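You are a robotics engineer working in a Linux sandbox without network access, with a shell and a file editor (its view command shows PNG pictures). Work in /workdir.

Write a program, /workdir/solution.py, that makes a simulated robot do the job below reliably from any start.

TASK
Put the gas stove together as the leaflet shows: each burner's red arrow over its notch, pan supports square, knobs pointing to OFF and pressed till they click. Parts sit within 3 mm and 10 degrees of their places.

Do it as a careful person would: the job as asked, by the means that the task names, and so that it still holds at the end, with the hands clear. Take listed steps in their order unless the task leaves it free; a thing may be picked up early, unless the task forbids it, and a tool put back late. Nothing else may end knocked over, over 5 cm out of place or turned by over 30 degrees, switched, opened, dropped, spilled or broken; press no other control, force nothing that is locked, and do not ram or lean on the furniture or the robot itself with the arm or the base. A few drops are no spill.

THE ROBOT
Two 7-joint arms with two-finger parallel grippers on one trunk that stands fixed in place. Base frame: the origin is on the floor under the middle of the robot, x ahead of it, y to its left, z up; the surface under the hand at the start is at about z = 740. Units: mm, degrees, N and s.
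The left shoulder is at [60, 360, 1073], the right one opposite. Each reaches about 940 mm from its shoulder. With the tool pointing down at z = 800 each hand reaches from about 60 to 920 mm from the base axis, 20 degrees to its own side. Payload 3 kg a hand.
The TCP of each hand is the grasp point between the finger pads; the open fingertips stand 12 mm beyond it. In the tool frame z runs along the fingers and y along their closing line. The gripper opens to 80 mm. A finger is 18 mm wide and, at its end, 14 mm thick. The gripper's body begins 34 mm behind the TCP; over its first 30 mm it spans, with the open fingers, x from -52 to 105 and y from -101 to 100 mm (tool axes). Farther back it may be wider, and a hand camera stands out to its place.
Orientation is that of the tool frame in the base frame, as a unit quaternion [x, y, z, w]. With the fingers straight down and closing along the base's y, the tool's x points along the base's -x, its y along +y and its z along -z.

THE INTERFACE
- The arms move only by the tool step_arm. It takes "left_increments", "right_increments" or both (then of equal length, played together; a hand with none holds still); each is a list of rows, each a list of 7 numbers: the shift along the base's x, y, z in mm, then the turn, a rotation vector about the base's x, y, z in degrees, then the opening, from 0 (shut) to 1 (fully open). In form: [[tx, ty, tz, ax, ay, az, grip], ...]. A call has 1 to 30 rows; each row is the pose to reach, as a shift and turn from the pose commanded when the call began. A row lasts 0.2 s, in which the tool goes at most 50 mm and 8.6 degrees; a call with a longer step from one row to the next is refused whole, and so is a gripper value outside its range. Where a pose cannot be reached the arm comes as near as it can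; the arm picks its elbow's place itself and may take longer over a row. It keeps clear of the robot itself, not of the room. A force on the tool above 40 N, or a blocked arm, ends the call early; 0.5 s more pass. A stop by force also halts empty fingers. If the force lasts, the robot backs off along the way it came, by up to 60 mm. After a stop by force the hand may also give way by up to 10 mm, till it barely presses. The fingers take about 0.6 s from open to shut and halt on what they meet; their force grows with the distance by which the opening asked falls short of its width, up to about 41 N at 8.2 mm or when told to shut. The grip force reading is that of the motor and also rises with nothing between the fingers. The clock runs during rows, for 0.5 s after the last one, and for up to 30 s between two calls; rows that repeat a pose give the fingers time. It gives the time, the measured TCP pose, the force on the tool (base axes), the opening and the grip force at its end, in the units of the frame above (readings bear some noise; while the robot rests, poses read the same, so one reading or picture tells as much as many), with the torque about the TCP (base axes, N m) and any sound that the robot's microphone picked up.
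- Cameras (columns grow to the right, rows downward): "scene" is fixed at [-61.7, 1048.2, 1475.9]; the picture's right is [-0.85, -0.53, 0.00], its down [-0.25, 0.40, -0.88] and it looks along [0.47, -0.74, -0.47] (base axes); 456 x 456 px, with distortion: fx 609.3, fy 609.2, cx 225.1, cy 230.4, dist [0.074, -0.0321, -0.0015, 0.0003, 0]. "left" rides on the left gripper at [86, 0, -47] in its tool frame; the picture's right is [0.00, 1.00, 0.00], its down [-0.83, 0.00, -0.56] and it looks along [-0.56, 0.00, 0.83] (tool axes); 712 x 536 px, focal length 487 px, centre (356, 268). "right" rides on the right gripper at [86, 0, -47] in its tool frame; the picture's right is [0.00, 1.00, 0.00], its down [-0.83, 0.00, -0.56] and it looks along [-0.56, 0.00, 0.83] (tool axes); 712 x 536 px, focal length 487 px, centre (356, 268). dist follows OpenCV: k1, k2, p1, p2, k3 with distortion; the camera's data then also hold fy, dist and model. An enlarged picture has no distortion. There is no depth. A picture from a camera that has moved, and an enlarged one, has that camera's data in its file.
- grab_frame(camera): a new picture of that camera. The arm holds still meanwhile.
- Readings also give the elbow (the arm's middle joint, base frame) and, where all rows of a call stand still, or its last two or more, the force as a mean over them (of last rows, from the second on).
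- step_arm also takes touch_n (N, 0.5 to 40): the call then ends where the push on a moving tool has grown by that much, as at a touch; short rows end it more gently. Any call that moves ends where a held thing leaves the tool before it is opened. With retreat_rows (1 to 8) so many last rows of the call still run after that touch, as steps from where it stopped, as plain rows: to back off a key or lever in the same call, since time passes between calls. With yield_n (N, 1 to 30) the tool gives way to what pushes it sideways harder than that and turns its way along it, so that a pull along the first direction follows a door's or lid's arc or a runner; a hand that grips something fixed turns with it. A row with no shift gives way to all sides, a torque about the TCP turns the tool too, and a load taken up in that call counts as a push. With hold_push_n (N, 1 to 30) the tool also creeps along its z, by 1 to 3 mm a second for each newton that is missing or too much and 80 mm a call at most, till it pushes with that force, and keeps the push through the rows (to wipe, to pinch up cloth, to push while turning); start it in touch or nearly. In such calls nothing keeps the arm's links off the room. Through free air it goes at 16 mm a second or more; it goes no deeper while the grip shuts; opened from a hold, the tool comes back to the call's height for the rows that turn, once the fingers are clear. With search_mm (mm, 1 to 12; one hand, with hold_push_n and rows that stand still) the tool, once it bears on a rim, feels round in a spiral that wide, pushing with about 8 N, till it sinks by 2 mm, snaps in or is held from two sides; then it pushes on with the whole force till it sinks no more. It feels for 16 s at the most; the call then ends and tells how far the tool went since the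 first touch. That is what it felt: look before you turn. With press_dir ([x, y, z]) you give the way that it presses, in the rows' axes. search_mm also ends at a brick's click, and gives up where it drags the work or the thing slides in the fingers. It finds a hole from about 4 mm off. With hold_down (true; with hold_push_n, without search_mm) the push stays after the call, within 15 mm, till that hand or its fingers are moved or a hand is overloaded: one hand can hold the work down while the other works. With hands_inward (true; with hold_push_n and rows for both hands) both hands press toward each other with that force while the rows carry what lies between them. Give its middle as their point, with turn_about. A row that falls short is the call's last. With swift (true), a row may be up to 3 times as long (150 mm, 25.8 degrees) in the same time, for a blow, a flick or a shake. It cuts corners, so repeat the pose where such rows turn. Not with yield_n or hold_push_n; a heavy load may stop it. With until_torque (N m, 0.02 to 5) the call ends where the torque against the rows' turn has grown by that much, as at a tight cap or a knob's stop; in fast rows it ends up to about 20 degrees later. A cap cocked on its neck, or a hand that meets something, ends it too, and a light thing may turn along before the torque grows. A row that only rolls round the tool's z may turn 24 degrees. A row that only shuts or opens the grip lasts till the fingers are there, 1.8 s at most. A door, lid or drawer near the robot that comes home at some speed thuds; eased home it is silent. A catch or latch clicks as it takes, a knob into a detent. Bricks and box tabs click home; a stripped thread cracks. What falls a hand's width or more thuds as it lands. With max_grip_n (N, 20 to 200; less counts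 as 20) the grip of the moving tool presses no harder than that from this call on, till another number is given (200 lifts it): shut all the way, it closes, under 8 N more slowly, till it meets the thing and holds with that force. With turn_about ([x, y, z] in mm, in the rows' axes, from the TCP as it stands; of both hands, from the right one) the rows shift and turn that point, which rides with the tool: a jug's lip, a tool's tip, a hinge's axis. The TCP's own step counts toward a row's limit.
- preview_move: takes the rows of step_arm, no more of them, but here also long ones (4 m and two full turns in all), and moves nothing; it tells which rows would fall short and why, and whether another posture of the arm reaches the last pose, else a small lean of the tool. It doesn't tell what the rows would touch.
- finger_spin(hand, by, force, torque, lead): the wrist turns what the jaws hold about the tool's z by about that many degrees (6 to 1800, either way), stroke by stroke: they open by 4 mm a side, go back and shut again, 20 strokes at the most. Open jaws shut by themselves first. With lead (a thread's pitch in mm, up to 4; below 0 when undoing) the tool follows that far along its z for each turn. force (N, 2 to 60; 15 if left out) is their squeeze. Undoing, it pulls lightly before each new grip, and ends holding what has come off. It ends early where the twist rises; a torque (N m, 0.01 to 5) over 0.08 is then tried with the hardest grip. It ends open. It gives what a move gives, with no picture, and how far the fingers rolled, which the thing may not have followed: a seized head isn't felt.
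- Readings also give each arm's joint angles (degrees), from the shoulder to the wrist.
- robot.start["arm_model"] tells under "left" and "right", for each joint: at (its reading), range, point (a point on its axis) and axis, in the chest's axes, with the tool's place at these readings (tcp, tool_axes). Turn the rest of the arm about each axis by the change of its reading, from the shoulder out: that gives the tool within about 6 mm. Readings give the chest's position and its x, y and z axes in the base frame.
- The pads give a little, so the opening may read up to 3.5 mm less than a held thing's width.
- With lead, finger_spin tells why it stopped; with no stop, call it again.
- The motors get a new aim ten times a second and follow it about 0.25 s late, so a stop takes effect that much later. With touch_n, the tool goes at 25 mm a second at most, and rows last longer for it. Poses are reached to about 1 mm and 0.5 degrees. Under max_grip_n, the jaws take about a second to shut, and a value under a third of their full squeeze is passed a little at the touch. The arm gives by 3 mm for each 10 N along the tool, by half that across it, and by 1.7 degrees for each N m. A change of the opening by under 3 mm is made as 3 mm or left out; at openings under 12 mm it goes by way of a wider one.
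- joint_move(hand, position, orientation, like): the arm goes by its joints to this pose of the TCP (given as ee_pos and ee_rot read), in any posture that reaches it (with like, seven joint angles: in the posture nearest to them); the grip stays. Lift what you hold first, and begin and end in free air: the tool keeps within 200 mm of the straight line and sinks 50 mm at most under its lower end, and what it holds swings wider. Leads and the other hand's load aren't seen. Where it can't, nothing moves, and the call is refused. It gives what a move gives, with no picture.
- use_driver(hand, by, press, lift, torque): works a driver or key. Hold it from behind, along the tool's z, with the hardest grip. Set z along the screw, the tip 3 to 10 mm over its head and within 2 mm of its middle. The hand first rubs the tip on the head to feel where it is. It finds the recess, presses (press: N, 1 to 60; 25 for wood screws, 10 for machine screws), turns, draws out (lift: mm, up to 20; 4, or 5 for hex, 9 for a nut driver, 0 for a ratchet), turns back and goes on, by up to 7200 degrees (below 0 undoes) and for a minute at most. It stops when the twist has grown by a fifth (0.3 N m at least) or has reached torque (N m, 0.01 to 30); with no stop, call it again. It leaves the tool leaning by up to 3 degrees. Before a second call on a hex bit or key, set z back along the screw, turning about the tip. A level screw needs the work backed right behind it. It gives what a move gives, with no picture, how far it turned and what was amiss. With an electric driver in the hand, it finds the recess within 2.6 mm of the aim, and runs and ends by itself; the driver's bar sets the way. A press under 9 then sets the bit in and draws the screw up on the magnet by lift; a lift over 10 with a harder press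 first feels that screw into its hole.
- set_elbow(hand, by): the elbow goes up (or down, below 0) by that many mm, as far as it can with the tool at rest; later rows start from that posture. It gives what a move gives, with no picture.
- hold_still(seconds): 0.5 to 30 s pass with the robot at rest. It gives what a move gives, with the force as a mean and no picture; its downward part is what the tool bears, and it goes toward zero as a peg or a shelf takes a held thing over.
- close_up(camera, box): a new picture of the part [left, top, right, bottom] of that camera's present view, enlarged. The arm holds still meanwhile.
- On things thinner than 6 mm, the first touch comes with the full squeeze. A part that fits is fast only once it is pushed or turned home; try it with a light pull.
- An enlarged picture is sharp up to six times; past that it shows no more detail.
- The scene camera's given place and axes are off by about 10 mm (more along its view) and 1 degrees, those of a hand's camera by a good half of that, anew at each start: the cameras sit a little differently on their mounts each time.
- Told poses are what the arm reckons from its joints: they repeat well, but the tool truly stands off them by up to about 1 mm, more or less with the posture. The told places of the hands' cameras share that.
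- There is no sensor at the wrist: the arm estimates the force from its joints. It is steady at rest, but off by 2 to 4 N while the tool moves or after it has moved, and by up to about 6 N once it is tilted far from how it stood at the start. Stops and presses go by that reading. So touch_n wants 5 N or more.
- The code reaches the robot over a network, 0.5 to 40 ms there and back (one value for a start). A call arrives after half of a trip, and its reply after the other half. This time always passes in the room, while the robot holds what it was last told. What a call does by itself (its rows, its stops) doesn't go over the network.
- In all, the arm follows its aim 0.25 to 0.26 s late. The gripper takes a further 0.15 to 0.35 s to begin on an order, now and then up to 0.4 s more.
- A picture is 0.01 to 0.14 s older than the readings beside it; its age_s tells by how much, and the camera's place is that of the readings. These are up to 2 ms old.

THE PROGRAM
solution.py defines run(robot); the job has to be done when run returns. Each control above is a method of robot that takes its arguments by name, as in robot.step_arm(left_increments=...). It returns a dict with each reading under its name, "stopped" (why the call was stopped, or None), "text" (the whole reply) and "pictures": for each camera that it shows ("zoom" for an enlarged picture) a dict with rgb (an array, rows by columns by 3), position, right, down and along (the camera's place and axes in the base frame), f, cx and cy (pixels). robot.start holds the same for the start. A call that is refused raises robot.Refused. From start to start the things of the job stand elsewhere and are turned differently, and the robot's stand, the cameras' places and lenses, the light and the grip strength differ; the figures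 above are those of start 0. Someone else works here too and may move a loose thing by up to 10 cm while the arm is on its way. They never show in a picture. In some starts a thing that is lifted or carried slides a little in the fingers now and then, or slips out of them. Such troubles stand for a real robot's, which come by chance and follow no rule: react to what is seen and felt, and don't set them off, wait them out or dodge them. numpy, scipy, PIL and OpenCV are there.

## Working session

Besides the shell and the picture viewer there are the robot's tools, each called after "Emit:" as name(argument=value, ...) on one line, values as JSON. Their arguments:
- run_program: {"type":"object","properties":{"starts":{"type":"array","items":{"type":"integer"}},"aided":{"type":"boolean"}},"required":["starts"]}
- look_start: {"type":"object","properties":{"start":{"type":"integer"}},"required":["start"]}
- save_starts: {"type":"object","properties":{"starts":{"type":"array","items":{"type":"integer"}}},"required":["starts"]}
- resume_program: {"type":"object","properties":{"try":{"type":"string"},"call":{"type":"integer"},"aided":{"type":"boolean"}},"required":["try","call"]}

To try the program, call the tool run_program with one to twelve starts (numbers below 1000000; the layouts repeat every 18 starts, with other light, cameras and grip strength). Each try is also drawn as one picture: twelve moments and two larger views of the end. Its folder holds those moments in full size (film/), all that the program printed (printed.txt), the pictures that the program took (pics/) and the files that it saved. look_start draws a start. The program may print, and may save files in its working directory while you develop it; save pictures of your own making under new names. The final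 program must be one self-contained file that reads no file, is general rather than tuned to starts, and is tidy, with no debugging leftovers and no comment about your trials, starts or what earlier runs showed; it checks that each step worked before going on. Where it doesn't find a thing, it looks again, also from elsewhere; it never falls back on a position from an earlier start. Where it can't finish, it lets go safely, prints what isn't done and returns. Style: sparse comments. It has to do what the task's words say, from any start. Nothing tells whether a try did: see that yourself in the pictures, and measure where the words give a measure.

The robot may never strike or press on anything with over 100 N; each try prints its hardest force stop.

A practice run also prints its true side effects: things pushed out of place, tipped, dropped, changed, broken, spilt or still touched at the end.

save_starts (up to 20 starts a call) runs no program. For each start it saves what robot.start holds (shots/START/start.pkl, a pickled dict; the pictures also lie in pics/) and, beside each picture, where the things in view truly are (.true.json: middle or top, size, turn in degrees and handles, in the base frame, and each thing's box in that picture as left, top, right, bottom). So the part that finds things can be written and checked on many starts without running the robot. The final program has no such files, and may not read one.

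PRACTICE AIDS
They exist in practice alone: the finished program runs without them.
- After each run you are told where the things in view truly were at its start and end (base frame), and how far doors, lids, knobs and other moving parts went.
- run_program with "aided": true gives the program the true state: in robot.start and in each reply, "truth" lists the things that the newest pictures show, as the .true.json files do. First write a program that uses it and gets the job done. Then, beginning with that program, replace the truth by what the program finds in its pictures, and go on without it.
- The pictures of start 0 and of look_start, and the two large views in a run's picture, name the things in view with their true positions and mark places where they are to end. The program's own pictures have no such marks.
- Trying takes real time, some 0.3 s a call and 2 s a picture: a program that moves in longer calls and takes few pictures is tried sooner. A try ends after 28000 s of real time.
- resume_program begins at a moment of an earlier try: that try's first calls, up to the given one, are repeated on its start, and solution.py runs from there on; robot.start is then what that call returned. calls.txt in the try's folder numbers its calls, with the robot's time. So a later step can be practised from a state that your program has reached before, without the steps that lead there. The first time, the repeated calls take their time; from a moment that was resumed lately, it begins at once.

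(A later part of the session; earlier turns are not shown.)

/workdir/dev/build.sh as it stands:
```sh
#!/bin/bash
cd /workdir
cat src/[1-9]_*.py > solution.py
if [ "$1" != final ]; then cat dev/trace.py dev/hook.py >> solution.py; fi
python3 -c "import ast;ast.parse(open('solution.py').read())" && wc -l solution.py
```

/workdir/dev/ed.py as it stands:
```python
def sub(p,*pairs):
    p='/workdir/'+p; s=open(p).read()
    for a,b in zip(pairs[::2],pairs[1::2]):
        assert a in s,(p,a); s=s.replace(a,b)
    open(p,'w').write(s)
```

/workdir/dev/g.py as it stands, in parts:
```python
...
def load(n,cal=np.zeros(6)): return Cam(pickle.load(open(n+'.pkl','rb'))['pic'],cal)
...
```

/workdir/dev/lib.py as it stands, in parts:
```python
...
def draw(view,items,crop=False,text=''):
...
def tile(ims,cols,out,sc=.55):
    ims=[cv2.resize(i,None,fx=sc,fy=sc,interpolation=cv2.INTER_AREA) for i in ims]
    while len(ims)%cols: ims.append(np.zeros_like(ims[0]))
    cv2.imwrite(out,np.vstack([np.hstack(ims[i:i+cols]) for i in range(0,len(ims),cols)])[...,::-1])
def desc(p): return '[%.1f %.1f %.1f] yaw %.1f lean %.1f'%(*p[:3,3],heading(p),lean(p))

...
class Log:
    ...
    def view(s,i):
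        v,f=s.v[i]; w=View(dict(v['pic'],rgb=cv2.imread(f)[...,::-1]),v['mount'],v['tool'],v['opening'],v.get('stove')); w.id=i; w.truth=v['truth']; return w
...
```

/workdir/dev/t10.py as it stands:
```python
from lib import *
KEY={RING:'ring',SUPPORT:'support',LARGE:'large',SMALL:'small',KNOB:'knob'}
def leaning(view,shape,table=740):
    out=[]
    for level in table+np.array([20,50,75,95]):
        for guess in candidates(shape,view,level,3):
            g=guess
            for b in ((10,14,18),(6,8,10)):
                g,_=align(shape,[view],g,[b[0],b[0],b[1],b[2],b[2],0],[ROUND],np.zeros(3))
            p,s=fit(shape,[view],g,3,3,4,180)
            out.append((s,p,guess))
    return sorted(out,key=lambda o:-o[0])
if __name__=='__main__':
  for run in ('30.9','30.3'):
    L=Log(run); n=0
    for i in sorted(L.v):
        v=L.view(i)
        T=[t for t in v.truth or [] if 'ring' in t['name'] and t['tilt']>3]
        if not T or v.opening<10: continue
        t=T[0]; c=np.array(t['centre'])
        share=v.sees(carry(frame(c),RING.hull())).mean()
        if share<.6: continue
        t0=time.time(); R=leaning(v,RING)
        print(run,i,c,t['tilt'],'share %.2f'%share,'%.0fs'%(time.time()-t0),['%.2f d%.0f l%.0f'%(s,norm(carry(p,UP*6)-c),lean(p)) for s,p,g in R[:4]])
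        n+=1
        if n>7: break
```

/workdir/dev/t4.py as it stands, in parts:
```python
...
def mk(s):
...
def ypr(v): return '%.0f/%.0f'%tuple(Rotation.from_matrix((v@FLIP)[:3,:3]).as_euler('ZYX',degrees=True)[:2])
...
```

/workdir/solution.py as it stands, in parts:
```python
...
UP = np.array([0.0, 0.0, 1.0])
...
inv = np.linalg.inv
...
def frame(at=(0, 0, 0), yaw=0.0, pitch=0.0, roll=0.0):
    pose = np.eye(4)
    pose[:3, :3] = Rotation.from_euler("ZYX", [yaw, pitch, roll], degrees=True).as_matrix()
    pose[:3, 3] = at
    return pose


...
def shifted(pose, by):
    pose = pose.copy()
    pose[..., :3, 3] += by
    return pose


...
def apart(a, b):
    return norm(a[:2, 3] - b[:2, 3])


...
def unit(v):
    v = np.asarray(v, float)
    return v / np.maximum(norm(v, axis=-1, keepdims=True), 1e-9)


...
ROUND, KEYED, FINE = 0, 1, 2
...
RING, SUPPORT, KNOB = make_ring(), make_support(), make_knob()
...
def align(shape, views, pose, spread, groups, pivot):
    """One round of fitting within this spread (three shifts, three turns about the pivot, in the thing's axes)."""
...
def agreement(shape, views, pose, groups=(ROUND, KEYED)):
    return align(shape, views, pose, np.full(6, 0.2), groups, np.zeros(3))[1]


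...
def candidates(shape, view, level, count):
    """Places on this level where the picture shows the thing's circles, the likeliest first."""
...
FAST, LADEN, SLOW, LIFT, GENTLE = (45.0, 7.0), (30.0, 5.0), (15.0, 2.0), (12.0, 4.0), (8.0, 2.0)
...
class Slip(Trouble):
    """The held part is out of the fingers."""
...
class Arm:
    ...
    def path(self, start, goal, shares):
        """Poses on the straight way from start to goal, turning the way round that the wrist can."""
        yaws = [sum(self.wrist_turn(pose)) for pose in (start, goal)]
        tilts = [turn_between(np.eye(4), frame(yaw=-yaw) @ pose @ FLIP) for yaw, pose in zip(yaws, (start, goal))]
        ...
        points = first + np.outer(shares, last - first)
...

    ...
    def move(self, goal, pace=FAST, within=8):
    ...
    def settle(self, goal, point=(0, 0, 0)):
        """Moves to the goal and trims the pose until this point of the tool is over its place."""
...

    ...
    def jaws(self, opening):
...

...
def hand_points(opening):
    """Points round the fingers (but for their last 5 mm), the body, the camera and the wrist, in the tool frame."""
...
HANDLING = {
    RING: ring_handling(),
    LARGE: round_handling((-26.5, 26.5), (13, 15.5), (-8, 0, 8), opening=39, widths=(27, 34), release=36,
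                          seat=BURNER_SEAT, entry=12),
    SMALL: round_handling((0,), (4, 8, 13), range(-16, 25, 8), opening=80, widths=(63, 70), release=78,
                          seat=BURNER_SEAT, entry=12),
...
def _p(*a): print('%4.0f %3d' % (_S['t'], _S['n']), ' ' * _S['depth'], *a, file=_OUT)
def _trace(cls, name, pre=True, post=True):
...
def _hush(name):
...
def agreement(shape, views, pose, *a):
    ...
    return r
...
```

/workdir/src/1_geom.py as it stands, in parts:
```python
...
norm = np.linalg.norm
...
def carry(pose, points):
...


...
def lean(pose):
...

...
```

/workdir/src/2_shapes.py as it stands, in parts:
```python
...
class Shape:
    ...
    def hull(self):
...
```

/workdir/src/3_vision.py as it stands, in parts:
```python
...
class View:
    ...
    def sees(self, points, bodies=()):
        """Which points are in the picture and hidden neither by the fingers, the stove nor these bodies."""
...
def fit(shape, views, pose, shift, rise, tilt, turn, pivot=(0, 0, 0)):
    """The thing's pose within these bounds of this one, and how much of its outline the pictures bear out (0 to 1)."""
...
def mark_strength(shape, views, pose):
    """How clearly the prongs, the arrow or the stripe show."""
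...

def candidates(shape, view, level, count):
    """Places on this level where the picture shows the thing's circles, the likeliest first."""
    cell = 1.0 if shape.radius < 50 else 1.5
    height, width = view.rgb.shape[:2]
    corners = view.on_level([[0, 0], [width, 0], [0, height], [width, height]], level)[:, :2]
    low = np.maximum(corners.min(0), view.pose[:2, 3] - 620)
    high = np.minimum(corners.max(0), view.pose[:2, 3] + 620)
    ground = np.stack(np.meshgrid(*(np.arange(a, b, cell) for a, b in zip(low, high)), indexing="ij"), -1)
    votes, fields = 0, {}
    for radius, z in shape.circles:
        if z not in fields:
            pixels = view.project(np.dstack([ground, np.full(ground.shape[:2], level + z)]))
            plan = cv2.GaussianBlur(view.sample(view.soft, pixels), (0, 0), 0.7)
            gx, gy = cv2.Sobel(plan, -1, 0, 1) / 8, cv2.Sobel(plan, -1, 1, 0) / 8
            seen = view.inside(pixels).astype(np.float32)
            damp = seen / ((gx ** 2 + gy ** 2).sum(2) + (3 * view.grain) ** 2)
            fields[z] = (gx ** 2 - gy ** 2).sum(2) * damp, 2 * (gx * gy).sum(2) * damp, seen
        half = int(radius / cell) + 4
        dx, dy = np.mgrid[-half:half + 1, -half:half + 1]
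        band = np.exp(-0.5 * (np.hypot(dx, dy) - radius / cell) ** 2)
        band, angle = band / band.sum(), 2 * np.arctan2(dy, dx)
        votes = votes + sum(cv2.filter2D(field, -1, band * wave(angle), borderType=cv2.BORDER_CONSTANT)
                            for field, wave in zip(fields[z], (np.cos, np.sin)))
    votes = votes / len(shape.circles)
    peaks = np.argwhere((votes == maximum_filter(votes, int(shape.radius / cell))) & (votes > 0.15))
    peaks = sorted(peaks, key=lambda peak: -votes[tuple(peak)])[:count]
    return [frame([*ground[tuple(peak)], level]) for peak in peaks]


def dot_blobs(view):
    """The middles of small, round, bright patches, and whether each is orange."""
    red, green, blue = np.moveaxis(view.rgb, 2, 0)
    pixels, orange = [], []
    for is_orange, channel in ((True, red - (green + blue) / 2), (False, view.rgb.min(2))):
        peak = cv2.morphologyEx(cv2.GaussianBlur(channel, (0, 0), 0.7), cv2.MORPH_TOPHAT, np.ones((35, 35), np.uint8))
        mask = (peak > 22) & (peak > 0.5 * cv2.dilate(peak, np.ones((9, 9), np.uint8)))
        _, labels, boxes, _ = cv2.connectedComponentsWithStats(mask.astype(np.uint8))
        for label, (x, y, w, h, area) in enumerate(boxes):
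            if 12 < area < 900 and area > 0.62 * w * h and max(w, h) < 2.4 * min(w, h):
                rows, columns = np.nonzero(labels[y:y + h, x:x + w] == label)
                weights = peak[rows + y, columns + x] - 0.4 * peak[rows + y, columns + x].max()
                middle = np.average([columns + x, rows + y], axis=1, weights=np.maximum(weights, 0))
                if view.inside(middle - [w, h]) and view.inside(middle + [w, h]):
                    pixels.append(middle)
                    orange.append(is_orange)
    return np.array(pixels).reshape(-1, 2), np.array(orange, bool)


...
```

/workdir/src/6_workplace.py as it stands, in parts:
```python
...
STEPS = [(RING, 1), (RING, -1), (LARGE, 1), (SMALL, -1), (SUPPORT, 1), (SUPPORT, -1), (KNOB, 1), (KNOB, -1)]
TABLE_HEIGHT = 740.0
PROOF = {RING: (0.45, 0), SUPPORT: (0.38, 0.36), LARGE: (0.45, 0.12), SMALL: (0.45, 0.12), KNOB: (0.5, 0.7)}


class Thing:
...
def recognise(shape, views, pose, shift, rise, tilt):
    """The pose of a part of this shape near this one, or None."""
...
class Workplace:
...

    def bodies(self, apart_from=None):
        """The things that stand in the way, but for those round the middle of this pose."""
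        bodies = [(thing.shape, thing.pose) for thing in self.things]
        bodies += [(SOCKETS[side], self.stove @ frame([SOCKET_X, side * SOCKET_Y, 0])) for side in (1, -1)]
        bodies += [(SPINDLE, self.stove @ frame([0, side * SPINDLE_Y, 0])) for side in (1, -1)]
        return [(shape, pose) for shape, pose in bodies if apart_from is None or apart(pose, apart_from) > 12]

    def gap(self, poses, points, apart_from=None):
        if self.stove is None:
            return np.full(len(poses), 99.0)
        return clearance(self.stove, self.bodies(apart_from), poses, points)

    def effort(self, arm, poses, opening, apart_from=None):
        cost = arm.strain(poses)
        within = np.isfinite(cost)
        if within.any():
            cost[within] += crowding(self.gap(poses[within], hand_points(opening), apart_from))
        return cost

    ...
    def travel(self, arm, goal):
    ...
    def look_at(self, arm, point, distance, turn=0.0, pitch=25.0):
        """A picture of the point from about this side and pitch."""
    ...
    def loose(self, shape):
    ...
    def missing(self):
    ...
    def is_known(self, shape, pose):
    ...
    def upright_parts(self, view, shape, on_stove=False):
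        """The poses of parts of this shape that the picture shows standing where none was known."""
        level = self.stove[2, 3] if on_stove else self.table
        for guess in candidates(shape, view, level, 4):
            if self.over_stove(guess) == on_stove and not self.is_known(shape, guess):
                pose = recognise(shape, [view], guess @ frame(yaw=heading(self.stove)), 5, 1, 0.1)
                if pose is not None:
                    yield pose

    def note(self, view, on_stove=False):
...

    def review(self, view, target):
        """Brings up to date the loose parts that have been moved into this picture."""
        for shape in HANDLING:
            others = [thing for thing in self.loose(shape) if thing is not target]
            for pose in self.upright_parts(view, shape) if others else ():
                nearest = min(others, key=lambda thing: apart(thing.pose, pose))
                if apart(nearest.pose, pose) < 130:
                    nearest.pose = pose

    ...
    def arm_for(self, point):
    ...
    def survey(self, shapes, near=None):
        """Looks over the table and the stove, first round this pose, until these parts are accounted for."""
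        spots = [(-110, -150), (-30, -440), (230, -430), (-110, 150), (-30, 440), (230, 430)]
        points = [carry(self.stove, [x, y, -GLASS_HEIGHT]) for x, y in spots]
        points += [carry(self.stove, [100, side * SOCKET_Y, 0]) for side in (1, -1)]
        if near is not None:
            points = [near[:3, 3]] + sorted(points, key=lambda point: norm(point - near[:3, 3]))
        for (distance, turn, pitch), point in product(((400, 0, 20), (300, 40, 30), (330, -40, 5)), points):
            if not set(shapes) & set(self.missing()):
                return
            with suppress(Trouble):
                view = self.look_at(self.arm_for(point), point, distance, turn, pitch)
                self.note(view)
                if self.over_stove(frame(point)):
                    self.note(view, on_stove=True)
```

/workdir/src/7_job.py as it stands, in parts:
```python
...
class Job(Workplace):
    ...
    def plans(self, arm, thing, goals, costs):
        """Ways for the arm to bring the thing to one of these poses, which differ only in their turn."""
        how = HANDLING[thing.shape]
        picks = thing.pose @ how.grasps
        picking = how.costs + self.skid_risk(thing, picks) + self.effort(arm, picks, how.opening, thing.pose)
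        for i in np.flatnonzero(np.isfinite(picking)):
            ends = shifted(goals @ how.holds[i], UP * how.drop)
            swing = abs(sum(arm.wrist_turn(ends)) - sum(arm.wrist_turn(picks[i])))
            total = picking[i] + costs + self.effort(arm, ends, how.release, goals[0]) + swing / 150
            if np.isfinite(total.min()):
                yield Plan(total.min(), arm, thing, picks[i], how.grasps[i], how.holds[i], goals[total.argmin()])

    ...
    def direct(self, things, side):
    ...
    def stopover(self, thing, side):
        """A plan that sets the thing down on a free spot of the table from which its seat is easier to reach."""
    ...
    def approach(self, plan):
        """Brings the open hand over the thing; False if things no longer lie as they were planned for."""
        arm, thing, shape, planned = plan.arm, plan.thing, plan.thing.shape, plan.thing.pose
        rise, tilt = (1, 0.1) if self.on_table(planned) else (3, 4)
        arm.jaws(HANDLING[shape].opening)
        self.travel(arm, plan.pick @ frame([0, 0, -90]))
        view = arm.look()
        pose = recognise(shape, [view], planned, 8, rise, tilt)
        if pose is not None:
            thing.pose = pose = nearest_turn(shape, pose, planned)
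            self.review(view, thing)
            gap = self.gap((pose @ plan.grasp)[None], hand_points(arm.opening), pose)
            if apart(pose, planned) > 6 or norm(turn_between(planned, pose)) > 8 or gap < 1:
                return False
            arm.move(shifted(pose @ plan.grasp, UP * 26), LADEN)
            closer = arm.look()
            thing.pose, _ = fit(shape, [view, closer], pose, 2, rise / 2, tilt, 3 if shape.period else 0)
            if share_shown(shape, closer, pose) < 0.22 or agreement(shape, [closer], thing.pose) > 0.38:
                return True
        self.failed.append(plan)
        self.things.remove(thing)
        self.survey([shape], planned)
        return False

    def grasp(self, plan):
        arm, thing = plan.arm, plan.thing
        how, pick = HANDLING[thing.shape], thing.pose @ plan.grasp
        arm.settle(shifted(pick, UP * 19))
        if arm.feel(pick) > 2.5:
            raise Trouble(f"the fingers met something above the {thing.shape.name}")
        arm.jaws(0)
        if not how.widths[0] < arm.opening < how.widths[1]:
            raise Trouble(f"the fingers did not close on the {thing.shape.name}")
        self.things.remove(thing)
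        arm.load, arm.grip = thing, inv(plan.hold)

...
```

```bash
cd /workdir; cat > /tmp/e6.py <<'EOF'
import sys; sys.path.insert(0,'dev')
from ed import sub
sub('src/6_workplace.py',
'''    def bodies(self, apart_from=None):
        """The things that stand in the way, but for those round the middle of this pose."""
''','''    def bodies(self, *apart_from):
        """The things that stand in the way, but for those round the middle of these poses."""
''',
'''if apart_from is None or apart(pose, apart_from) > 12]''','''if all(apart(pose, other) > 12 for other in apart_from)]''',
'''    def gap(self, poses, points, apart_from=None):''','''    def gap(self, poses, points, *apart_from):''',
'''self.bodies(apart_from), poses''','''self.bodies(*apart_from), poses''',
'''    def effort(self, arm, poses, opening, apart_from=None):''','''    def effort(self, arm, poses, opening, *apart_from):''',
'''hand_points(opening), apart_from))''','''hand_points(opening), *apart_from))''',
'''    def review(self, view, target):
''','''    def leaning_parts(self, view, shape):
        """The poses at which the picture seems to show such a part lying on other things, the clearest first."""
        poses = [pose for rise in (20, 50, 75, 95) for pose in candidates(shape, view, self.table + rise, 3)]
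        for shift, rise, tilt in ((10, 14, 18), (6, 8, 10)):
            poses = [align(shape, [view], pose, [shift, shift, rise, tilt, tilt, 0], [ROUND], np.zeros(3))[0]
                     for pose in poses]
        poses = [recognise(shape, [view], pose, 3, 3, 4) for pose in poses if not self.is_known(shape, pose)]
        return sorted((pose for pose in poses if pose is not None), key=lambda pose: -agreement(shape, [view], pose))

    def note_leaning(self, view):
        for shape in self.missing():
            for pose in self.leaning_parts(view, shape)[:1]:
                middle = pose[:3, 3]
                views = [self.look_at(self.arm_for(middle), middle, 130 + 1.7 * shape.radius, turn, 15)
                         for turn in (40, -40)]
                pose = recognise(shape, views, pose, 6, 8, 6)
                if pose is not None and min(agreement(shape, [each], pose) for each in views) > PROOF[shape][0]:
                    self.things.append(Thing(shape, pose))

    def review(self, view, target):
''',
'''        for (distance, turn, pitch), point in product(((400, 0, 20), (300, 40, 30), (330, -40, 5)), points):
''','''        for outlook, point in product(OUTLOOKS, points):
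''',
'''                view = self.look_at(self.arm_for(point), point, distance, turn, pitch)
''','''                view = self.look_at(self.arm_for(point), point, *outlook)
''',
'''                    self.note(view, on_stove=True)
''','''                    self.note(view, on_stove=True)
                if outlook != OUTLOOKS[0]:
                    self.note_leaning(view)
''',
'''TABLE_HEIGHT = 740.0
''','''TABLE_HEIGHT = 740.0
OUTLOOKS = [(400, 0, 20), (300, 40, 30), (330, -40, 5)]
''')
sub('src/7_job.py',
'''            total = picking[i] + costs + self.effort(arm, ends, how.release, goals[0]) + swing / 150
''','''            total = picking[i] + costs + self.effort(arm, ends, how.release, goals[0], thing.pose) + swing / 150
''',
'''            arm.move(shifted(pose @ plan.grasp, UP * 26), LADEN)
''','''            arm.move(pose @ frame(UP * 26) @ plan.grasp, LADEN)
''',
'''        arm.settle(shifted(pick, UP * 19))
''','''        arm.settle(thing.pose @ frame(UP * 19) @ plan.grasp)
''')
EOF
python3 /tmp/e6.py; cat > /tmp/v3.py <<'EOF'
import sys,os; os.chdir('/workdir/dev'); sys.path.insert(0,'.')
from t4 import *
job=mk(3); th=max(job.loose(RING),key=lambda t:t.pose[1,3])
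L=Log('30.3'); th.pose=[f for f in L.fits if f['views']==[117]][0]['pose']
p=job.direct([th],1); print(p and (p.cost,p.arm.side,ypr(p.pick)))
p=job.stopover(th,1); print(p and (p.cost,p.arm.side,ypr(p.pick),desc(p.goal)))
EOF
python3 /tmp/v3.py; grep preview runs/030_start3/trace.txt | head -5 | cut -c1-200
cat > dev/sab.py <<'EOF'

_SAB = {}
_lower = Job.lower
_rng = np.random.default_rng(int(_tm.time() * 1000) % 100000)
def _lower2(self, arm, goal, nudges):
    sh = arm.load.shape; key = (sh, len(self.done)); n = _SAB[key] = _SAB.get(key, 0) + 1
    if n == 1 and len(nudges) > 1 and _rng.random() < 0.5:
        how = HANDLING[sh]
        back = unit((arm.load.pose[:3, 3] - goal[:3, 3]) * [1, 1, 0]) * _rng.uniform(5, 130)
        self.travel(arm, shifted(goal @ inv(arm.grip), back + UP * {RING: 36, SUPPORT: 46, KNOB: 32}.get(sh, 28)))
        _p('SABOTAGE', sh.name, back)
        load, arm.load = arm.load, None
        arm.jaws(min(arm.opening + 12, 80)); arm.load = load
        raise Slip('dropped for a test')
    return _lower(self, arm, goal, nudges)
Job.lower = _lower2
_trace(Job, 'leaning_parts', pre=False); _hush('leaning_parts')
EOF
dev/build.sh; cat dev/sab.py >> solution.py
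```

```text
(np.float64(2.8548036731881004), 'left', '45/13')
None
1420 solution.py
```

Emit:
run_program(starts=[1,2,3,8,9,10,12,13,15,17], aided=true)

```text
start 1: the program ran to its end; ended at 1354 s after 925 calls; force stops 0; side effects: none; picture: runs/031_start1/film.png
truly, at the start (base frame, mm): burner drip ring middle [525.0, 309.0, 746.0], turned -37.0 degrees; large brass burner middle [422.0, 55.0, 754.0], turned -11.0 degrees; pan support middle [782.0, 279.0, 765.0], turned 140.0 degrees; burner drip ring middle [508.0, -593.0, 746.0], turned 124.0 degrees; small brass burner middle [415.0, -329.0, 754.0], turned 65.0 degrees; pan support middle [777.0, -509.0, 765.0], turned -146.0 degrees; gas knob middle [399.0, -224.0, 752.0], turned 22.0 degrees; gas knob middle [439.0, -64.0, 752.0], turned -32.0 degrees; gas stove middle [652.0, -100.0, 784.0], turned -90.0 degrees
truly, at the end (base frame, mm): burner drip ring middle [674.0, 29.0, 814.0], turned -93.0 degrees; large brass burner middle [673.0, 27.0, 830.0], turned -90.0 degrees; pan support middle [678.0, -179.0, 851.0], turned -89.0 degrees; burner drip ring middle [672.0, -228.0, 814.0], turned 126.0 degrees; small brass burner middle [674.0, -228.0, 830.0], turned -90.0 degrees; pan support middle [673.0, 28.0, 836.0], turned 180.0 degrees; gas knob middle [399.0, -224.0, 752.0], turned 22.0 degrees; gas knob middle [439.0, -64.0, 752.0], turned -32.0 degrees; gas stove middle [652.0, -100.0, 784.0], turned -90.0 degrees
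drip ring: dropped for a test
small burner: dropped for a test
pan support: dropped for a test
pan support: dropped for a test
no loose pan support was found
not done: the right pan support
not done: the left knob
not done: the right knob

start 2: the program ran to its end; ended at 1310 s after 1005 calls; force stops 0; side effects: none; picture: runs/031_start2/film.png
truly, at the start (base frame, mm): burner drip ring middle [506.0, 205.0, 746.0], turned -89.0 degrees; large brass burner middle [449.0, -61.0, 754.0], turned -162.0 degrees; pan support middle [772.0, 219.0, 765.0], turned -21.0 degrees; burner drip ring middle [628.0, -639.0, 746.0], turned -87.0 degrees; small brass burner middle [479.0, -381.0, 754.0], turned -126.0 degrees; pan support middle [921.0, -599.0, 765.0], turned -91.0 degrees; gas knob middle [460.0, -257.0, 752.0], turned -104.0 degrees; gas knob middle [636.0, -510.0, 752.0], turned -36.0 degrees; gas stove middle [702.0, -200.0, 784.0], turned -90.0 degrees
truly, at the end (base frame, mm): burner drip ring middle [723.0, -73.0, 814.0], turned -47.0 degrees; large brass burner middle [723.0, -71.0, 830.0], turned -91.0 degrees; pan support middle [723.0, -72.0, 836.0], turned 0.0 degrees; burner drip ring middle [724.0, -328.0, 814.0], turned -41.0 degrees; small brass burner middle [723.0, -329.0, 830.0], turned -90.0 degrees; pan support middle [723.0, -329.0, 836.0], turned 0.0 degrees; gas knob middle [595.0, -167.0, 822.0], turned -90.0 degrees; gas knob middle [595.0, -233.0, 822.0], turned -91.0 degrees; gas stove middle [702.0, -200.0, 784.0], turned -90.0 degrees
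drip ring: dropped for a test
large burner: dropped for a test
small burner: dropped for a test
pan support: dropped for a test
knob: dropped for a test

start 3: the program ran to its end; ended at 731 s after 524 calls; force stops 0; side effects: none; picture: runs/031_start3/film.png
truly, at the start (base frame, mm): burner drip ring middle [572.0, 285.0, 746.0], turned 123.0 degrees; large brass burner middle [497.0, 61.0, 754.0], turned -161.0 degrees; pan support middle [864.0, 332.0, 765.0], turned 76.0 degrees; burner drip ring middle [590.0, -600.0, 746.0], turned 89.0 degrees; small brass burner middle [467.0, -257.0, 754.0], turned 167.0 degrees; pan support middle [845.0, -483.0, 765.0], turned -133.0 degrees; gas knob middle [550.0, -133.0, 752.0], turned 173.0 degrees; gas knob middle [559.0, -225.0, 752.0], turned -8.0 degrees; gas stove middle [752.0, -100.0, 784.0], turned -90.0 degrees
truly, at the end (base frame, mm): burner drip ring middle [774.0, 28.0, 814.0], turned 123.0 degrees; large brass burner middle [773.0, 28.0, 830.0], turned -90.0 degrees; pan support middle [773.0, 28.0, 836.0], turned 90.0 degrees; burner drip ring middle [773.0, -228.0, 814.0], turned 90.0 degrees; small brass burner middle [774.0, -228.0, 830.0], turned -90.0 degrees; pan support middle [781.0, -284.0, 852.0], turned -97.0 degrees; gas knob middle [550.0, -133.0, 752.0], turned 173.0 degrees; gas knob middle [559.0, -225.0, 752.0], turned -8.0 degrees; gas stove middle [752.0, -100.0, 784.0], turned -90.0 degrees
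large burner: dropped for a test
pan support: dropped for a test
no loose pan support was found
not done: the right pan support
not done: the left knob
not done: the right knob

start 8: the program ran to its end; ended at 1630 s after 1146 calls; force stops 0; side effects: stove knob0 on the floor; picture: runs/031_start8/film.png
truly, at the start (base frame, mm): burner drip ring middle [522.0, 249.0, 746.0], turned -175.0 degrees; large brass burner middle [429.0, 11.0, 754.0], turned -79.0 degrees; pan support middle [860.0, 219.0, 765.0], turned -17.0 degrees; burner drip ring middle [443.0, -523.0, 746.0], turned -90.0 degrees; small brass burner middle [455.0, -274.0, 754.0], turned -173.0 degrees; pan support middle [664.0, -612.0, 765.0], turned 82.0 degrees; gas knob middle [373.0, -165.0, 752.0], turned 126.0 degrees; gas knob middle [441.0, -155.0, 752.0], turned 73.0 degrees; gas stove middle [652.0, -150.0, 784.0], turned -90.0 degrees
truly, at the end (base frame, mm): burner drip ring middle [673.0, -22.0, 814.0], turned -176.0 degrees; large brass burner middle [673.0, -22.0, 830.0], turned -90.0 degrees; pan support middle [673.0, -279.0, 836.0], turned 90.0 degrees; burner drip ring middle [673.0, -279.0, 814.0], turned -90.0 degrees; small brass burner middle [674.0, -278.0, 830.0], turned -90.0 degrees; pan support middle [674.0, -22.0, 836.0], turned 90.0 degrees; gas knob middle [545.0, -117.0, 822.0], turned -92.0 degrees; gas stove middle [652.0, -150.0, 784.0], turned -90.0 degrees
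small burner: dropped for a test
pan support: dropped for a test
knob: dropped for a test
knob: dropped for a test
no loose knob was found
not done: the right knob

start 9: the program ran to its end; ended at 635 s after 495 calls; force stops 0; side effects: none; picture: runs/031_start9/film.png
truly, at the start (base frame, mm): burner drip ring middle [566.0, 303.0, 746.0], turned -79.0 degrees; large brass burner middle [514.0, 91.0, 754.0], turned 52.0 degrees; pan support middle [784.0, 274.0, 765.0], turned 59.0 degrees; burner drip ring middle [673.0, -520.0, 746.0], turned -64.0 degrees; small brass burner middle [513.0, -300.0, 754.0], turned 171.0 degrees; pan support middle [912.0, -546.0, 765.0], turned 24.0 degrees; gas knob middle [557.0, -158.0, 752.0], turned 27.0 degrees; gas knob middle [522.0, -54.0, 752.0], turned 66.0 degrees; gas stove middle [752.0, -100.0, 784.0], turned -90.0 degrees
truly, at the end (base frame, mm): burner drip ring middle [773.0, 27.0, 814.0], turned -79.0 degrees; large brass burner middle [774.0, 28.0, 830.0], turned -90.0 degrees; pan support middle [772.0, 27.0, 836.0], turned 90.0 degrees; burner drip ring middle [773.0, -228.0, 814.0], turned -63.0 degrees; small brass burner middle [774.0, -228.0, 830.0], turned -90.0 degrees; pan support middle [773.0, -228.0, 836.0], turned 90.0 degrees; gas knob middle [645.0, -133.0, 822.0], turned -89.0 degrees; gas knob middle [645.0, -67.0, 822.0], turned -91.0 degrees; gas stove middle [752.0, -100.0, 784.0], turned -90.0 degrees
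drip ring: dropped for a test
small burner: dropped for a test
knob: dropped for a test

start 10: the program ran to its end; ended at 845 s after 586 calls; force stops 0; side effects: none; picture: runs/031_start10/film.png
truly, at the start (base frame, mm): burner drip ring middle [495.0, 322.0, 746.0], turned -134.0 degrees; large brass burner middle [392.0, 49.0, 754.0], turned 47.0 degrees; pan support middle [727.0, 225.0, 765.0], turned -14.0 degrees; burner drip ring middle [465.0, -542.0, 746.0], turned -103.0 degrees; small brass burner middle [429.0, -360.0, 754.0], turned -143.0 degrees; pan support middle [687.0, -531.0, 765.0], turned -79.0 degrees; gas knob middle [418.0, -46.0, 752.0], turned -87.0 degrees; gas knob middle [459.0, -268.0, 752.0], turned -126.0 degrees; gas stove middle [652.0, -150.0, 784.0], turned -90.0 degrees
truly, at the end (base frame, mm): burner drip ring middle [674.0, -22.0, 814.0], turned 130.0 degrees; large brass burner middle [673.0, -23.0, 830.0], turned -90.0 degrees; pan support middle [674.0, -22.0, 836.0], turned 0.0 degrees; burner drip ring middle [672.0, -277.0, 814.0], turned -103.0 degrees; small brass burner middle [673.0, -279.0, 830.0], turned -90.0 degrees; pan support middle [675.0, -314.0, 849.0], turned -90.0 degrees; gas knob middle [418.0, -46.0, 752.0], turned -87.0 degrees; gas knob middle [459.0, -268.0, 752.0], turned -126.0 degrees; gas stove middle [652.0, -150.0, 784.0], turned -90.0 degrees
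drip ring: dropped for a test
large burner: dropped for a test
small burner: dropped for a test
pan support: dropped for a test
no loose pan support was found
not done: the right pan support
not done: the left knob
not done: the right knob

start 12: the program ran to its end; ended at 738 s after 590 calls; force stops 0; side effects: none; picture: runs/031_start12/film.png
truly, at the start (base frame, mm): burner drip ring middle [489.0, 191.0, 746.0], turned 97.0 degrees; large brass burner middle [488.0, -20.0, 754.0], turned -61.0 degrees; pan support middle [711.0, 220.0, 765.0], turned 52.0 degrees; burner drip ring middle [567.0, -631.0, 746.0], turned -119.0 degrees; small brass burner middle [474.0, -414.0, 754.0], turned -130.0 degrees; pan support middle [788.0, -597.0, 765.0], turned -104.0 degrees; gas knob middle [501.0, -122.0, 752.0], turned -103.0 degrees; gas knob middle [515.0, -212.0, 752.0], turned -55.0 degrees; gas stove middle [702.0, -200.0, 784.0], turned -90.0 degrees
truly, at the end (base frame, mm): burner drip ring middle [723.0, -73.0, 814.0], turned 95.0 degrees; large brass burner middle [723.0, -73.0, 830.0], turned -90.0 degrees; pan support middle [723.0, -72.0, 836.0], turned 90.0 degrees; burner drip ring middle [722.0, -328.0, 814.0], turned -149.0 degrees; small brass burner middle [723.0, -328.0, 830.0], turned -90.0 degrees; pan support middle [724.0, -329.0, 836.0], turned -90.0 degrees; gas knob middle [595.0, -167.0, 822.0], turned -90.0 degrees; gas knob middle [595.0, -233.0, 822.0], turned -89.0 degrees; gas stove middle [702.0, -200.0, 784.0], turned -90.0 degrees
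drip ring: dropped for a test
drip ring: dropped for a test
pan support: dropped for a test

start 13: the program ran to its end; ended at 1523 s after 1130 calls; force stops 0; side effects: none; picture: runs/031_start13/film.png
truly, at the start (base frame, mm): burner drip ring middle [601.0, 237.0, 746.0], turned -64.0 degrees; large brass burner middle [473.0, 44.0, 754.0], turned 106.0 degrees; pan support middle [822.0, 224.0, 765.0], turned -9.0 degrees; burner drip ring middle [616.0, -557.0, 746.0], turned 38.0 degrees; small brass burner middle [472.0, -356.0, 754.0], turned 92.0 degrees; pan support middle [910.0, -546.0, 765.0], turned -145.0 degrees; gas knob middle [503.0, -97.0, 752.0], turned -56.0 degrees; gas knob middle [463.0, -164.0, 752.0], turned 22.0 degrees; gas stove middle [702.0, -150.0, 784.0], turned -90.0 degrees
truly, at the end (base frame, mm): burner drip ring middle [723.0, -21.0, 814.0], turned -67.0 degrees; large brass burner middle [723.0, -22.0, 830.0], turned -91.0 degrees; pan support middle [723.0, -22.0, 836.0], turned 0.0 degrees; burner drip ring middle [722.0, -279.0, 814.0], turned 46.0 degrees; small brass burner middle [724.0, -278.0, 830.0], turned -90.0 degrees; pan support middle [722.0, -280.0, 836.0], turned -90.0 degrees; gas knob middle [595.0, -117.0, 822.0], turned -89.0 degrees; gas knob middle [541.0, -166.0, 757.0], turned -75.0 degrees; gas stove middle [702.0, -150.0, 784.0], turned -90.0 degrees
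drip ring: dropped for a test
small burner: dropped for a test
pan support: dropped for a test
knob: dropped for a test
no loose knob was found
not done: the right knob

start 15: the program ran to its end; ended at 1040 s after 752 calls; force stops 0; side effects: stove knob1 on the floor; picture: runs/031_start15/film.png
truly, at the start (base frame, mm): burner drip ring middle [453.0, 259.0, 746.0], turned -125.0 degrees; large brass burner middle [421.0, 12.0, 754.0], turned 180.0 degrees; pan support middle [727.0, 245.0, 765.0], turned 50.0 degrees; burner drip ring middle [479.0, -623.0, 746.0], turned 159.0 degrees; small brass burner middle [412.0, -416.0, 754.0], turned 88.0 degrees; pan support middle [742.0, -604.0, 765.0], turned -138.0 degrees; gas knob middle [416.0, -91.0, 752.0], turned 121.0 degrees; gas knob middle [430.0, -217.0, 752.0], turned -142.0 degrees; gas stove middle [652.0, -200.0, 784.0], turned -90.0 degrees
truly, at the end (base frame, mm): burner drip ring middle [674.0, -73.0, 814.0], turned -156.0 degrees; large brass burner middle [673.0, -72.0, 830.0], turned -90.0 degrees; pan support middle [672.0, -72.0, 836.0], turned 90.0 degrees; burner drip ring middle [674.0, -328.0, 814.0], turned 159.0 degrees; small brass burner middle [673.0, -328.0, 830.0], turned -90.0 degrees; pan support middle [673.0, -328.0, 836.0], turned 180.0 degrees; gas knob middle [545.0, -167.0, 822.0], turned -91.0 degrees; gas stove middle [652.0, -200.0, 784.0], turned -90.0 degrees
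large burner: dropped for a test
knob: dropped for a test
no loose knob was found
not done: the right knob

start 17: the program ran to its end; ended at 1382 s after 983 calls; force stops 0; side effects: none; picture: runs/031_start17/film.png
truly, at the start (base frame, mm): burner drip ring middle [502.0, 264.0, 746.0], turned -110.0 degrees; large brass burner middle [447.0, 48.0, 754.0], turned 87.0 degrees; pan support middle [732.0, 301.0, 765.0], turned 65.0 degrees; burner drip ring middle [520.0, -526.0, 746.0], turned -153.0 degrees; small brass burner middle [437.0, -302.0, 754.0], turned -58.0 degrees; pan support middle [755.0, -574.0, 765.0], turned 161.0 degrees; gas knob middle [421.0, -107.0, 752.0], turned 96.0 degrees; gas knob middle [469.0, -173.0, 752.0], turned 107.0 degrees; gas stove middle [652.0, -150.0, 784.0], turned -90.0 degrees
truly, at the end (base frame, mm): burner drip ring middle [673.0, -22.0, 814.0], turned -93.0 degrees; large brass burner middle [672.0, -22.0, 830.0], turned -92.0 degrees; pan support middle [673.0, -22.0, 836.0], turned 90.0 degrees; burner drip ring middle [674.0, -279.0, 814.0], turned -152.0 degrees; small brass burner middle [674.0, -278.0, 830.0], turned -90.0 degrees; pan support middle [673.0, -279.0, 836.0], turned 180.0 degrees; gas knob middle [491.0, -102.0, 752.0], turned -12.0 degrees; gas knob middle [545.0, -117.0, 822.0], turned -91.0 degrees; gas stove middle [652.0, -150.0, 784.0], turned -90.0 degrees
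drip ring: dropped for a test
small burner: dropped for a test
pan support: dropped for a test
pan support: dropped for a test
knob: dropped for a test
no loose knob was found
not done: the right knob
```

```bash
cd /workdir; for s in 1 2 3 8 10 13 17; do echo "== $s"; grep -E "SABOTAGE|leaning_parts -> \(\[|Error" runs/031_start$s/trace.txt | cut -c1-110 | head -9; done; cd dev; cat > t11.py <<'EOF'
from t10 import *
ims=[]
for run in ('31.1','31.3','31.10'):
    L=Log(run); n=0
    for i in sorted(L.v)[::-1]:
        v=L.view(i)
        T=[t for t in v.truth or [] if 'support' in t['name'] and t['tilt']>3]
        if not T or v.opening<10: continue
        t=T[0]; c=np.array(t['centre'])
        share=v.sees(carry(frame(c),SUPPORT.hull())).mean()
        if share<.7: continue
        t0=time.time(); R=leaning(v,SUPPORT)
        print(run,i,c,t['tilt'],'share %.2f'%share,['%.2f d%.0f l%.0f'%(s,norm(carry(p,UP*25)-c),lean(p)) for s,p,g in R[:3]], 'nearest guess %.0f'%min(norm(carry(g,UP*25)-c) for s,p,g in R))
        n+=1
        if n<3: ims.append(draw(v,[]))
        if n>2: break
tile(ims,3,'a.png',.55)
EOF
python3 t11.py
```

```text
== 1
 137 113   SABOTAGE drip ring [-4.6 16.4 -0. ]
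 196 159    leaning_parts -> ([673.5 43.8 822.8 y-0.3 l12.6] [673.5 43.8 822.7 y-0.4 l12.6])
 376 287   SABOTAGE small burner [-111.4  -43.3   -0. ]
 447 346   SABOTAGE pan support [25.  57.5 -0. ]
 919 659   leaning_parts -> ([701.8 192.6 776.5 y9.4 l35.5])
 961 690   SABOTAGE pan support [ 2.9 44.1 -0. ]
== 2
 173 136   SABOTAGE drip ring [ -3.5 -11.5  -0. ]
 236 182    leaning_parts -> ([719.0 -339.3 822.2 y-0.2 l12.0] [719.0 -339.3 822.2 y-0.2 l12.0])
 311 247   SABOTAGE large burner [-80.    3.2  -0. ]
 381 296    leaning_parts -> ([649.5 -64.7 821.2 y178.9 l20.7] [649.3 -64.7 821.6 y178.9 l20.8] [655.6 -64.3 8
 460 353   SABOTAGE small burner [-79.5 -17.   -0. ]
 550 428   SABOTAGE pan support [ 4.4 25.5 -0. ]
 687 523    leaning_parts -> ([732.9 -60.2 816.2 y-0.5 l4.7])
 804 610   SABOTAGE knob [-14.1  -9.4  -0. ]
 932 704    leaning_parts -> ([587.3 -160.0 831.1 y10.2 l31.9])
== 3
 224 180   SABOTAGE large burner [-58.4   7.1  -0. ]
 376 298   SABOTAGE pan support [ 15.8 -56.1  -0. ]
== 8
 264 210   SABOTAGE small burner [-53.1   1.1  -0. ]
 338 272   SABOTAGE pan support [27.  34.6 -0. ]
1042 728   leaning_parts -> ([707.6 133.0 781.1 y27.7 l38.4] [707.6 133.0 781.1 y27.7 l38.4])
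1141 789   SABOTAGE knob [-19.3  -7.1  -0. ]
1200 837    leaning_parts -> ([531.9 -123.1 815.2 y-1.9 l28.6] [529.3 -123.8 823.7 y-7.4 l23.0])
1294 913   SABOTAGE knob [-49.3   5.3  -0. ]
== 10
 133 102   SABOTAGE drip ring [-50.2  97.1  -0. ]
 287 201   SABOTAGE large burner [-89.5  22.5  -0. ]
 371 266   SABOTAGE small burner [-101.7  -67.    -0. ]
 480 350   SABOTAGE pan support [  2.  -35.7  -0. ]
 773 542   leaning_parts -> ([676.3 -306.8 820.1 y0.8 l15.4])
== 13
 171 138   SABOTAGE drip ring [-27.6 -72.4  -0. ]
 331 254   SABOTAGE small burner [-15.2  -0.5  -0. ]
 427 334   SABOTAGE pan support [37. 92. -0.]
 558 424    leaning_parts -> ([772.2 135.4 780.7 y15.0 l37.0] [772.2 135.2 780.6 y15.0 l37.0])
 676 508   SABOTAGE knob [-10.3  -3.6  -0. ]
 824 616    leaning_parts -> ([495.7 -60.0 759.3 y49.7 l3.7])
1311 982   leaning_parts -> ([578.3 -90.8 829.2 y3.6 l7.3] [577.1 -89.0 830.7 y4.4 l7.7])
1480 1103   leaning_parts -> ([578.1 -90.8 828.6 y5.2 l7.9] [576.4 -87.5 832.0 y11.1 l6.3])
== 17
 126 101   SABOTAGE drip ring [-65.9 110.1  -0. ]
 316 231   SABOTAGE small burner [-83.6  -8.7  -0. ]
 384 285   SABOTAGE pan support [13.1 71.2 -0. ]
 433 329    leaning_parts -> ([685.2 140.4 777.9 y9.5 l36.0])
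 504 382   SABOTAGE pan support [ 2.4 -8.8 -0. ]
 578 436   SABOTAGE knob [-64.2   4.9  -0. ]
 883 648   leaning_parts -> ([467.4 -148.5 759.7 y-167.9 l1.7])
31.1 923 [ 678. -179.  851.] 16 share 0.96 ['0.32 d202 l4', '0.30 d49 l2', '0.30 d49 l2'] nearest guess 49
31.1 889 [ 678. -179.  851.] 16 share 0.78 ['0.39 d54 l2', '0.39 d54 l2', '0.22 d210 l25'] nearest guess 37
31.1 855 [ 678. -179.  851.] 16 share 0.96 ['0.61 d251 l5', '0.49 d59 l1', '0.49 d59 l1'] nearest guess 41
31.3 522 [ 781. -284.  852.] 17 share 0.80 ['0.59 d296 l4', '0.57 d299 l6', '0.30 d68 l2'] nearest guess 51
31.3 488 [ 781. -284.  852.] 17 share 1.00 ['0.43 d52 l1', '0.43 d52 l1', '0.22 d212 l15'] nearest guess 48
31.3 454 [ 781. -284.  852.] 17 share 0.94 ['0.47 d8 l19', '0.45 d11 l19', '0.44 d288 l3'] nearest guess 10
31.10 584 [ 675. -314.  849.] 13 share 0.83 ['0.52 d278 l6', '0.49 d283 l4', '0.38 d289 l0'] nearest guess 42
31.10 550 [ 675. -314.  849.] 13 share 0.91 ['0.45 d3 l15', '0.40 d43 l1', '0.19 d65 l2'] nearest guess 12
31.10 546 [ 675. -314.  849.] 13 share 0.93 ['0.48 d286 l4', '0.42 d33 l1', '0.42 d33 l1'] nearest guess 22
```

View /workdir/dev/a.png

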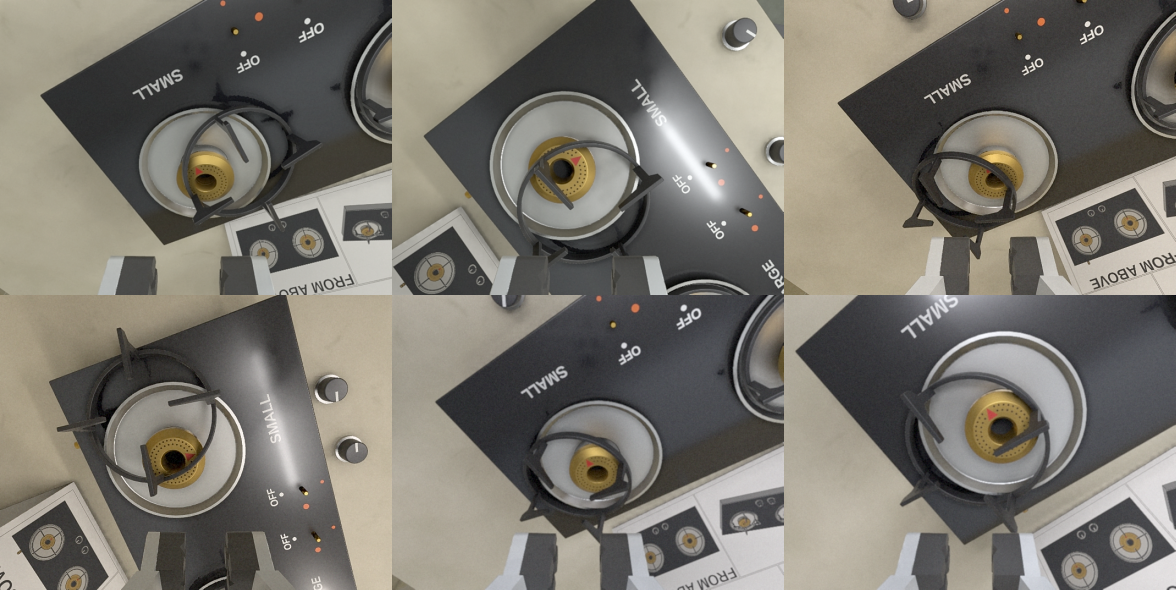

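```bash
cd /workdir; tail -3 solution.py; ls runs | tail -2; cd dev; cat > t12.py <<'EOF'
from lib import *
import lib, inspect
src=open('/workdir/src/3_vision.py').read()
a=src.index('def candidates'); b=src.index('def dot_blobs')
exec(src[a:b].replace('def candidates(shape, view, level, count)','def cands(shape, view, level, count, win)').replace('int(shape.radius / cell))) & (votes > 0.15)','int(win / cell))) & (votes > 0.1)'))
def leaning(view,shape,levels,count,win,table=740):
    out=[]
    for level in table+np.array(levels):
        for guess in cands(shape,view,level,count,win):
            g=guess
            for b in ((10,14,18),(6,8,10)):
                g,s=align(shape,[view],g,[b[0],b[0],b[1],b[2],b[2],0],[ROUND],np.zeros(3))
            p,s=fit(shape,[view],g,3,3,4,180)
            out.append((s,p,guess,mark_strength(shape,[view],p)))
    return sorted(out,key=lambda o:-o[0])
def one(a):
    run,i=a; L=Log(run); v=L.view(i)
    t=[t for t in v.truth if 'support' in t['name'] and t['tilt']>3][0]; c=np.array(t['centre'])
    t0=time.time(); R=[r for r in leaning(v,SUPPORT,(20,50,75,95),8,20) if norm(carry(r[1],UP*25)-c)<150]
    R.sort(key=lambda r:-r[3])
    return run,i,t['tilt'],'%.0fs'%(time.time()-t0),['%.2f m%.2f d%.0f l%.0f'%(s,m,norm(carry(p,UP*25)-c),lean(p)) for s,p,g,m in R[:3]],'guess %.0f'%min([999]+[norm(carry(r[2],UP*25)-c) for r in R])
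if __name__=='__main__':
    import multiprocessing as mp
    jobs=[]
    for run in ('31.1','31.3','31.10'):
        L=Log(run); n=0
        for i in sorted(L.v)[::-1]:
            v=L.view(i); T=[t for t in v.truth or [] if 'support' in t['name'] and t['tilt']>3]
            if T and v.opening>10 and v.sees(carry(frame(T[0]['centre']),SUPPORT.hull())).mean()>.7:
                jobs.append((run,i)); n+=1
                if n>4: break
    for r in mp.Pool(2).map(one,jobs): print(*r)
EOF
OMP_NUM_THREADS=1 python3 t12.py
```

```text
    return _lower(self, arm, goal, nudges)
Job.lower = _lower2
_trace(Job, 'leaning_parts', pre=False); _hush('leaning_parts')
031_start8
031_start9
31.1 923 16 6s ['0.49 m0.53 d12 l17', '0.22 m0.25 d140 l16', '0.21 m0.21 d101 l2'] guess 15
31.1 889 16 5s ['0.56 m0.48 d3 l18', '0.15 m0.24 d132 l16', '0.18 m0.21 d127 l22'] guess 19
31.1 855 16 6s ['0.52 m0.45 d23 l20', '0.50 m0.39 d6 l19', '0.29 m0.29 d67 l5'] guess 15
31.1 850 16 6s ['0.32 m0.34 d37 l2', '0.27 m0.28 d69 l14', '0.44 m0.27 d18 l15'] guess 27
31.1 785 16 6s ['0.48 m0.51 d12 l17', '0.22 m0.21 d55 l1', '0.20 m0.21 d71 l1'] guess 16
31.3 522 17 7s ['0.48 m0.49 d2 l16', '0.46 m0.47 d11 l16', '0.23 m0.24 d47 l1'] guess 11
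31.3 488 17 6s ['0.40 m0.36 d11 l19', '0.36 m0.36 d67 l4', '0.20 m0.21 d45 l4'] guess 10
31.3 454 17 6s ['0.47 m0.44 d8 l19', '0.45 m0.40 d11 l19', '0.22 m0.22 d69 l2'] guess 10
31.3 388 17 7s ['0.46 m0.50 d2 l16', '0.45 m0.46 d10 l16', '0.27 m0.27 d85 l4'] guess 10
31.3 384 17 7s ['0.41 m0.29 d17 l23', '0.24 m0.24 d108 l6', '0.22 m0.22 d69 l2'] guess 16
31.10 584 13 6s ['0.24 m0.32 d61 l27', '0.19 m0.19 d74 l2', '0.15 m0.16 d43 l3'] guess 13
31.10 550 13 6s ['0.45 m0.32 d3 l15', '0.45 m0.31 d3 l15', '0.19 m0.19 d65 l2'] guess 12
31.10 546 13 5s ['0.45 m0.37 d7 l15', '0.14 m0.16 d67 l26', '0.14 m0.14 d90 l2'] guess 13
31.10 542 13 5s ['0.44 m0.36 d5 l15', '0.44 m0.36 d5 l15', '0.19 m0.18 d35 l4'] guess 12
31.10 508 13 5s ['0.53 m0.39 d13 l17', '0.53 m0.39 d13 l17', '0.25 m0.25 d70 l3'] guess 12
```

```bash
cd /workdir; cat > /tmp/e7.py <<'EOF'
import sys; sys.path.insert(0,'dev')
from ed import sub
sub('src/3_vision.py',
'def candidates(shape, view, level, count):','def candidates(shape, view, level, count, spacing):',
'int(shape.radius / cell))) & (votes > 0.15)','int(spacing / cell))) & (votes > 0.15)')
sub('src/6_workplace.py',
'candidates(shape, view, level, 4)','candidates(shape, view, level, 4, shape.radius)',
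'candidates(shape, view, self.table + rise, 3)','candidates(shape, view, self.table + rise, 8, 20)',
'recognise(shape, views, pose, 6, 8, 6)','recognise(shape, views, pose, 10, 14, 8)')
sub('dev/sab.py','_rng.random() < 0.5','sh is SUPPORT','uniform(5, 130)','uniform(25, 75)')
EOF
python3 /tmp/e7.py; dev/build.sh; cat dev/sab.py >> solution.py
```

```text
1420 solution.py
```

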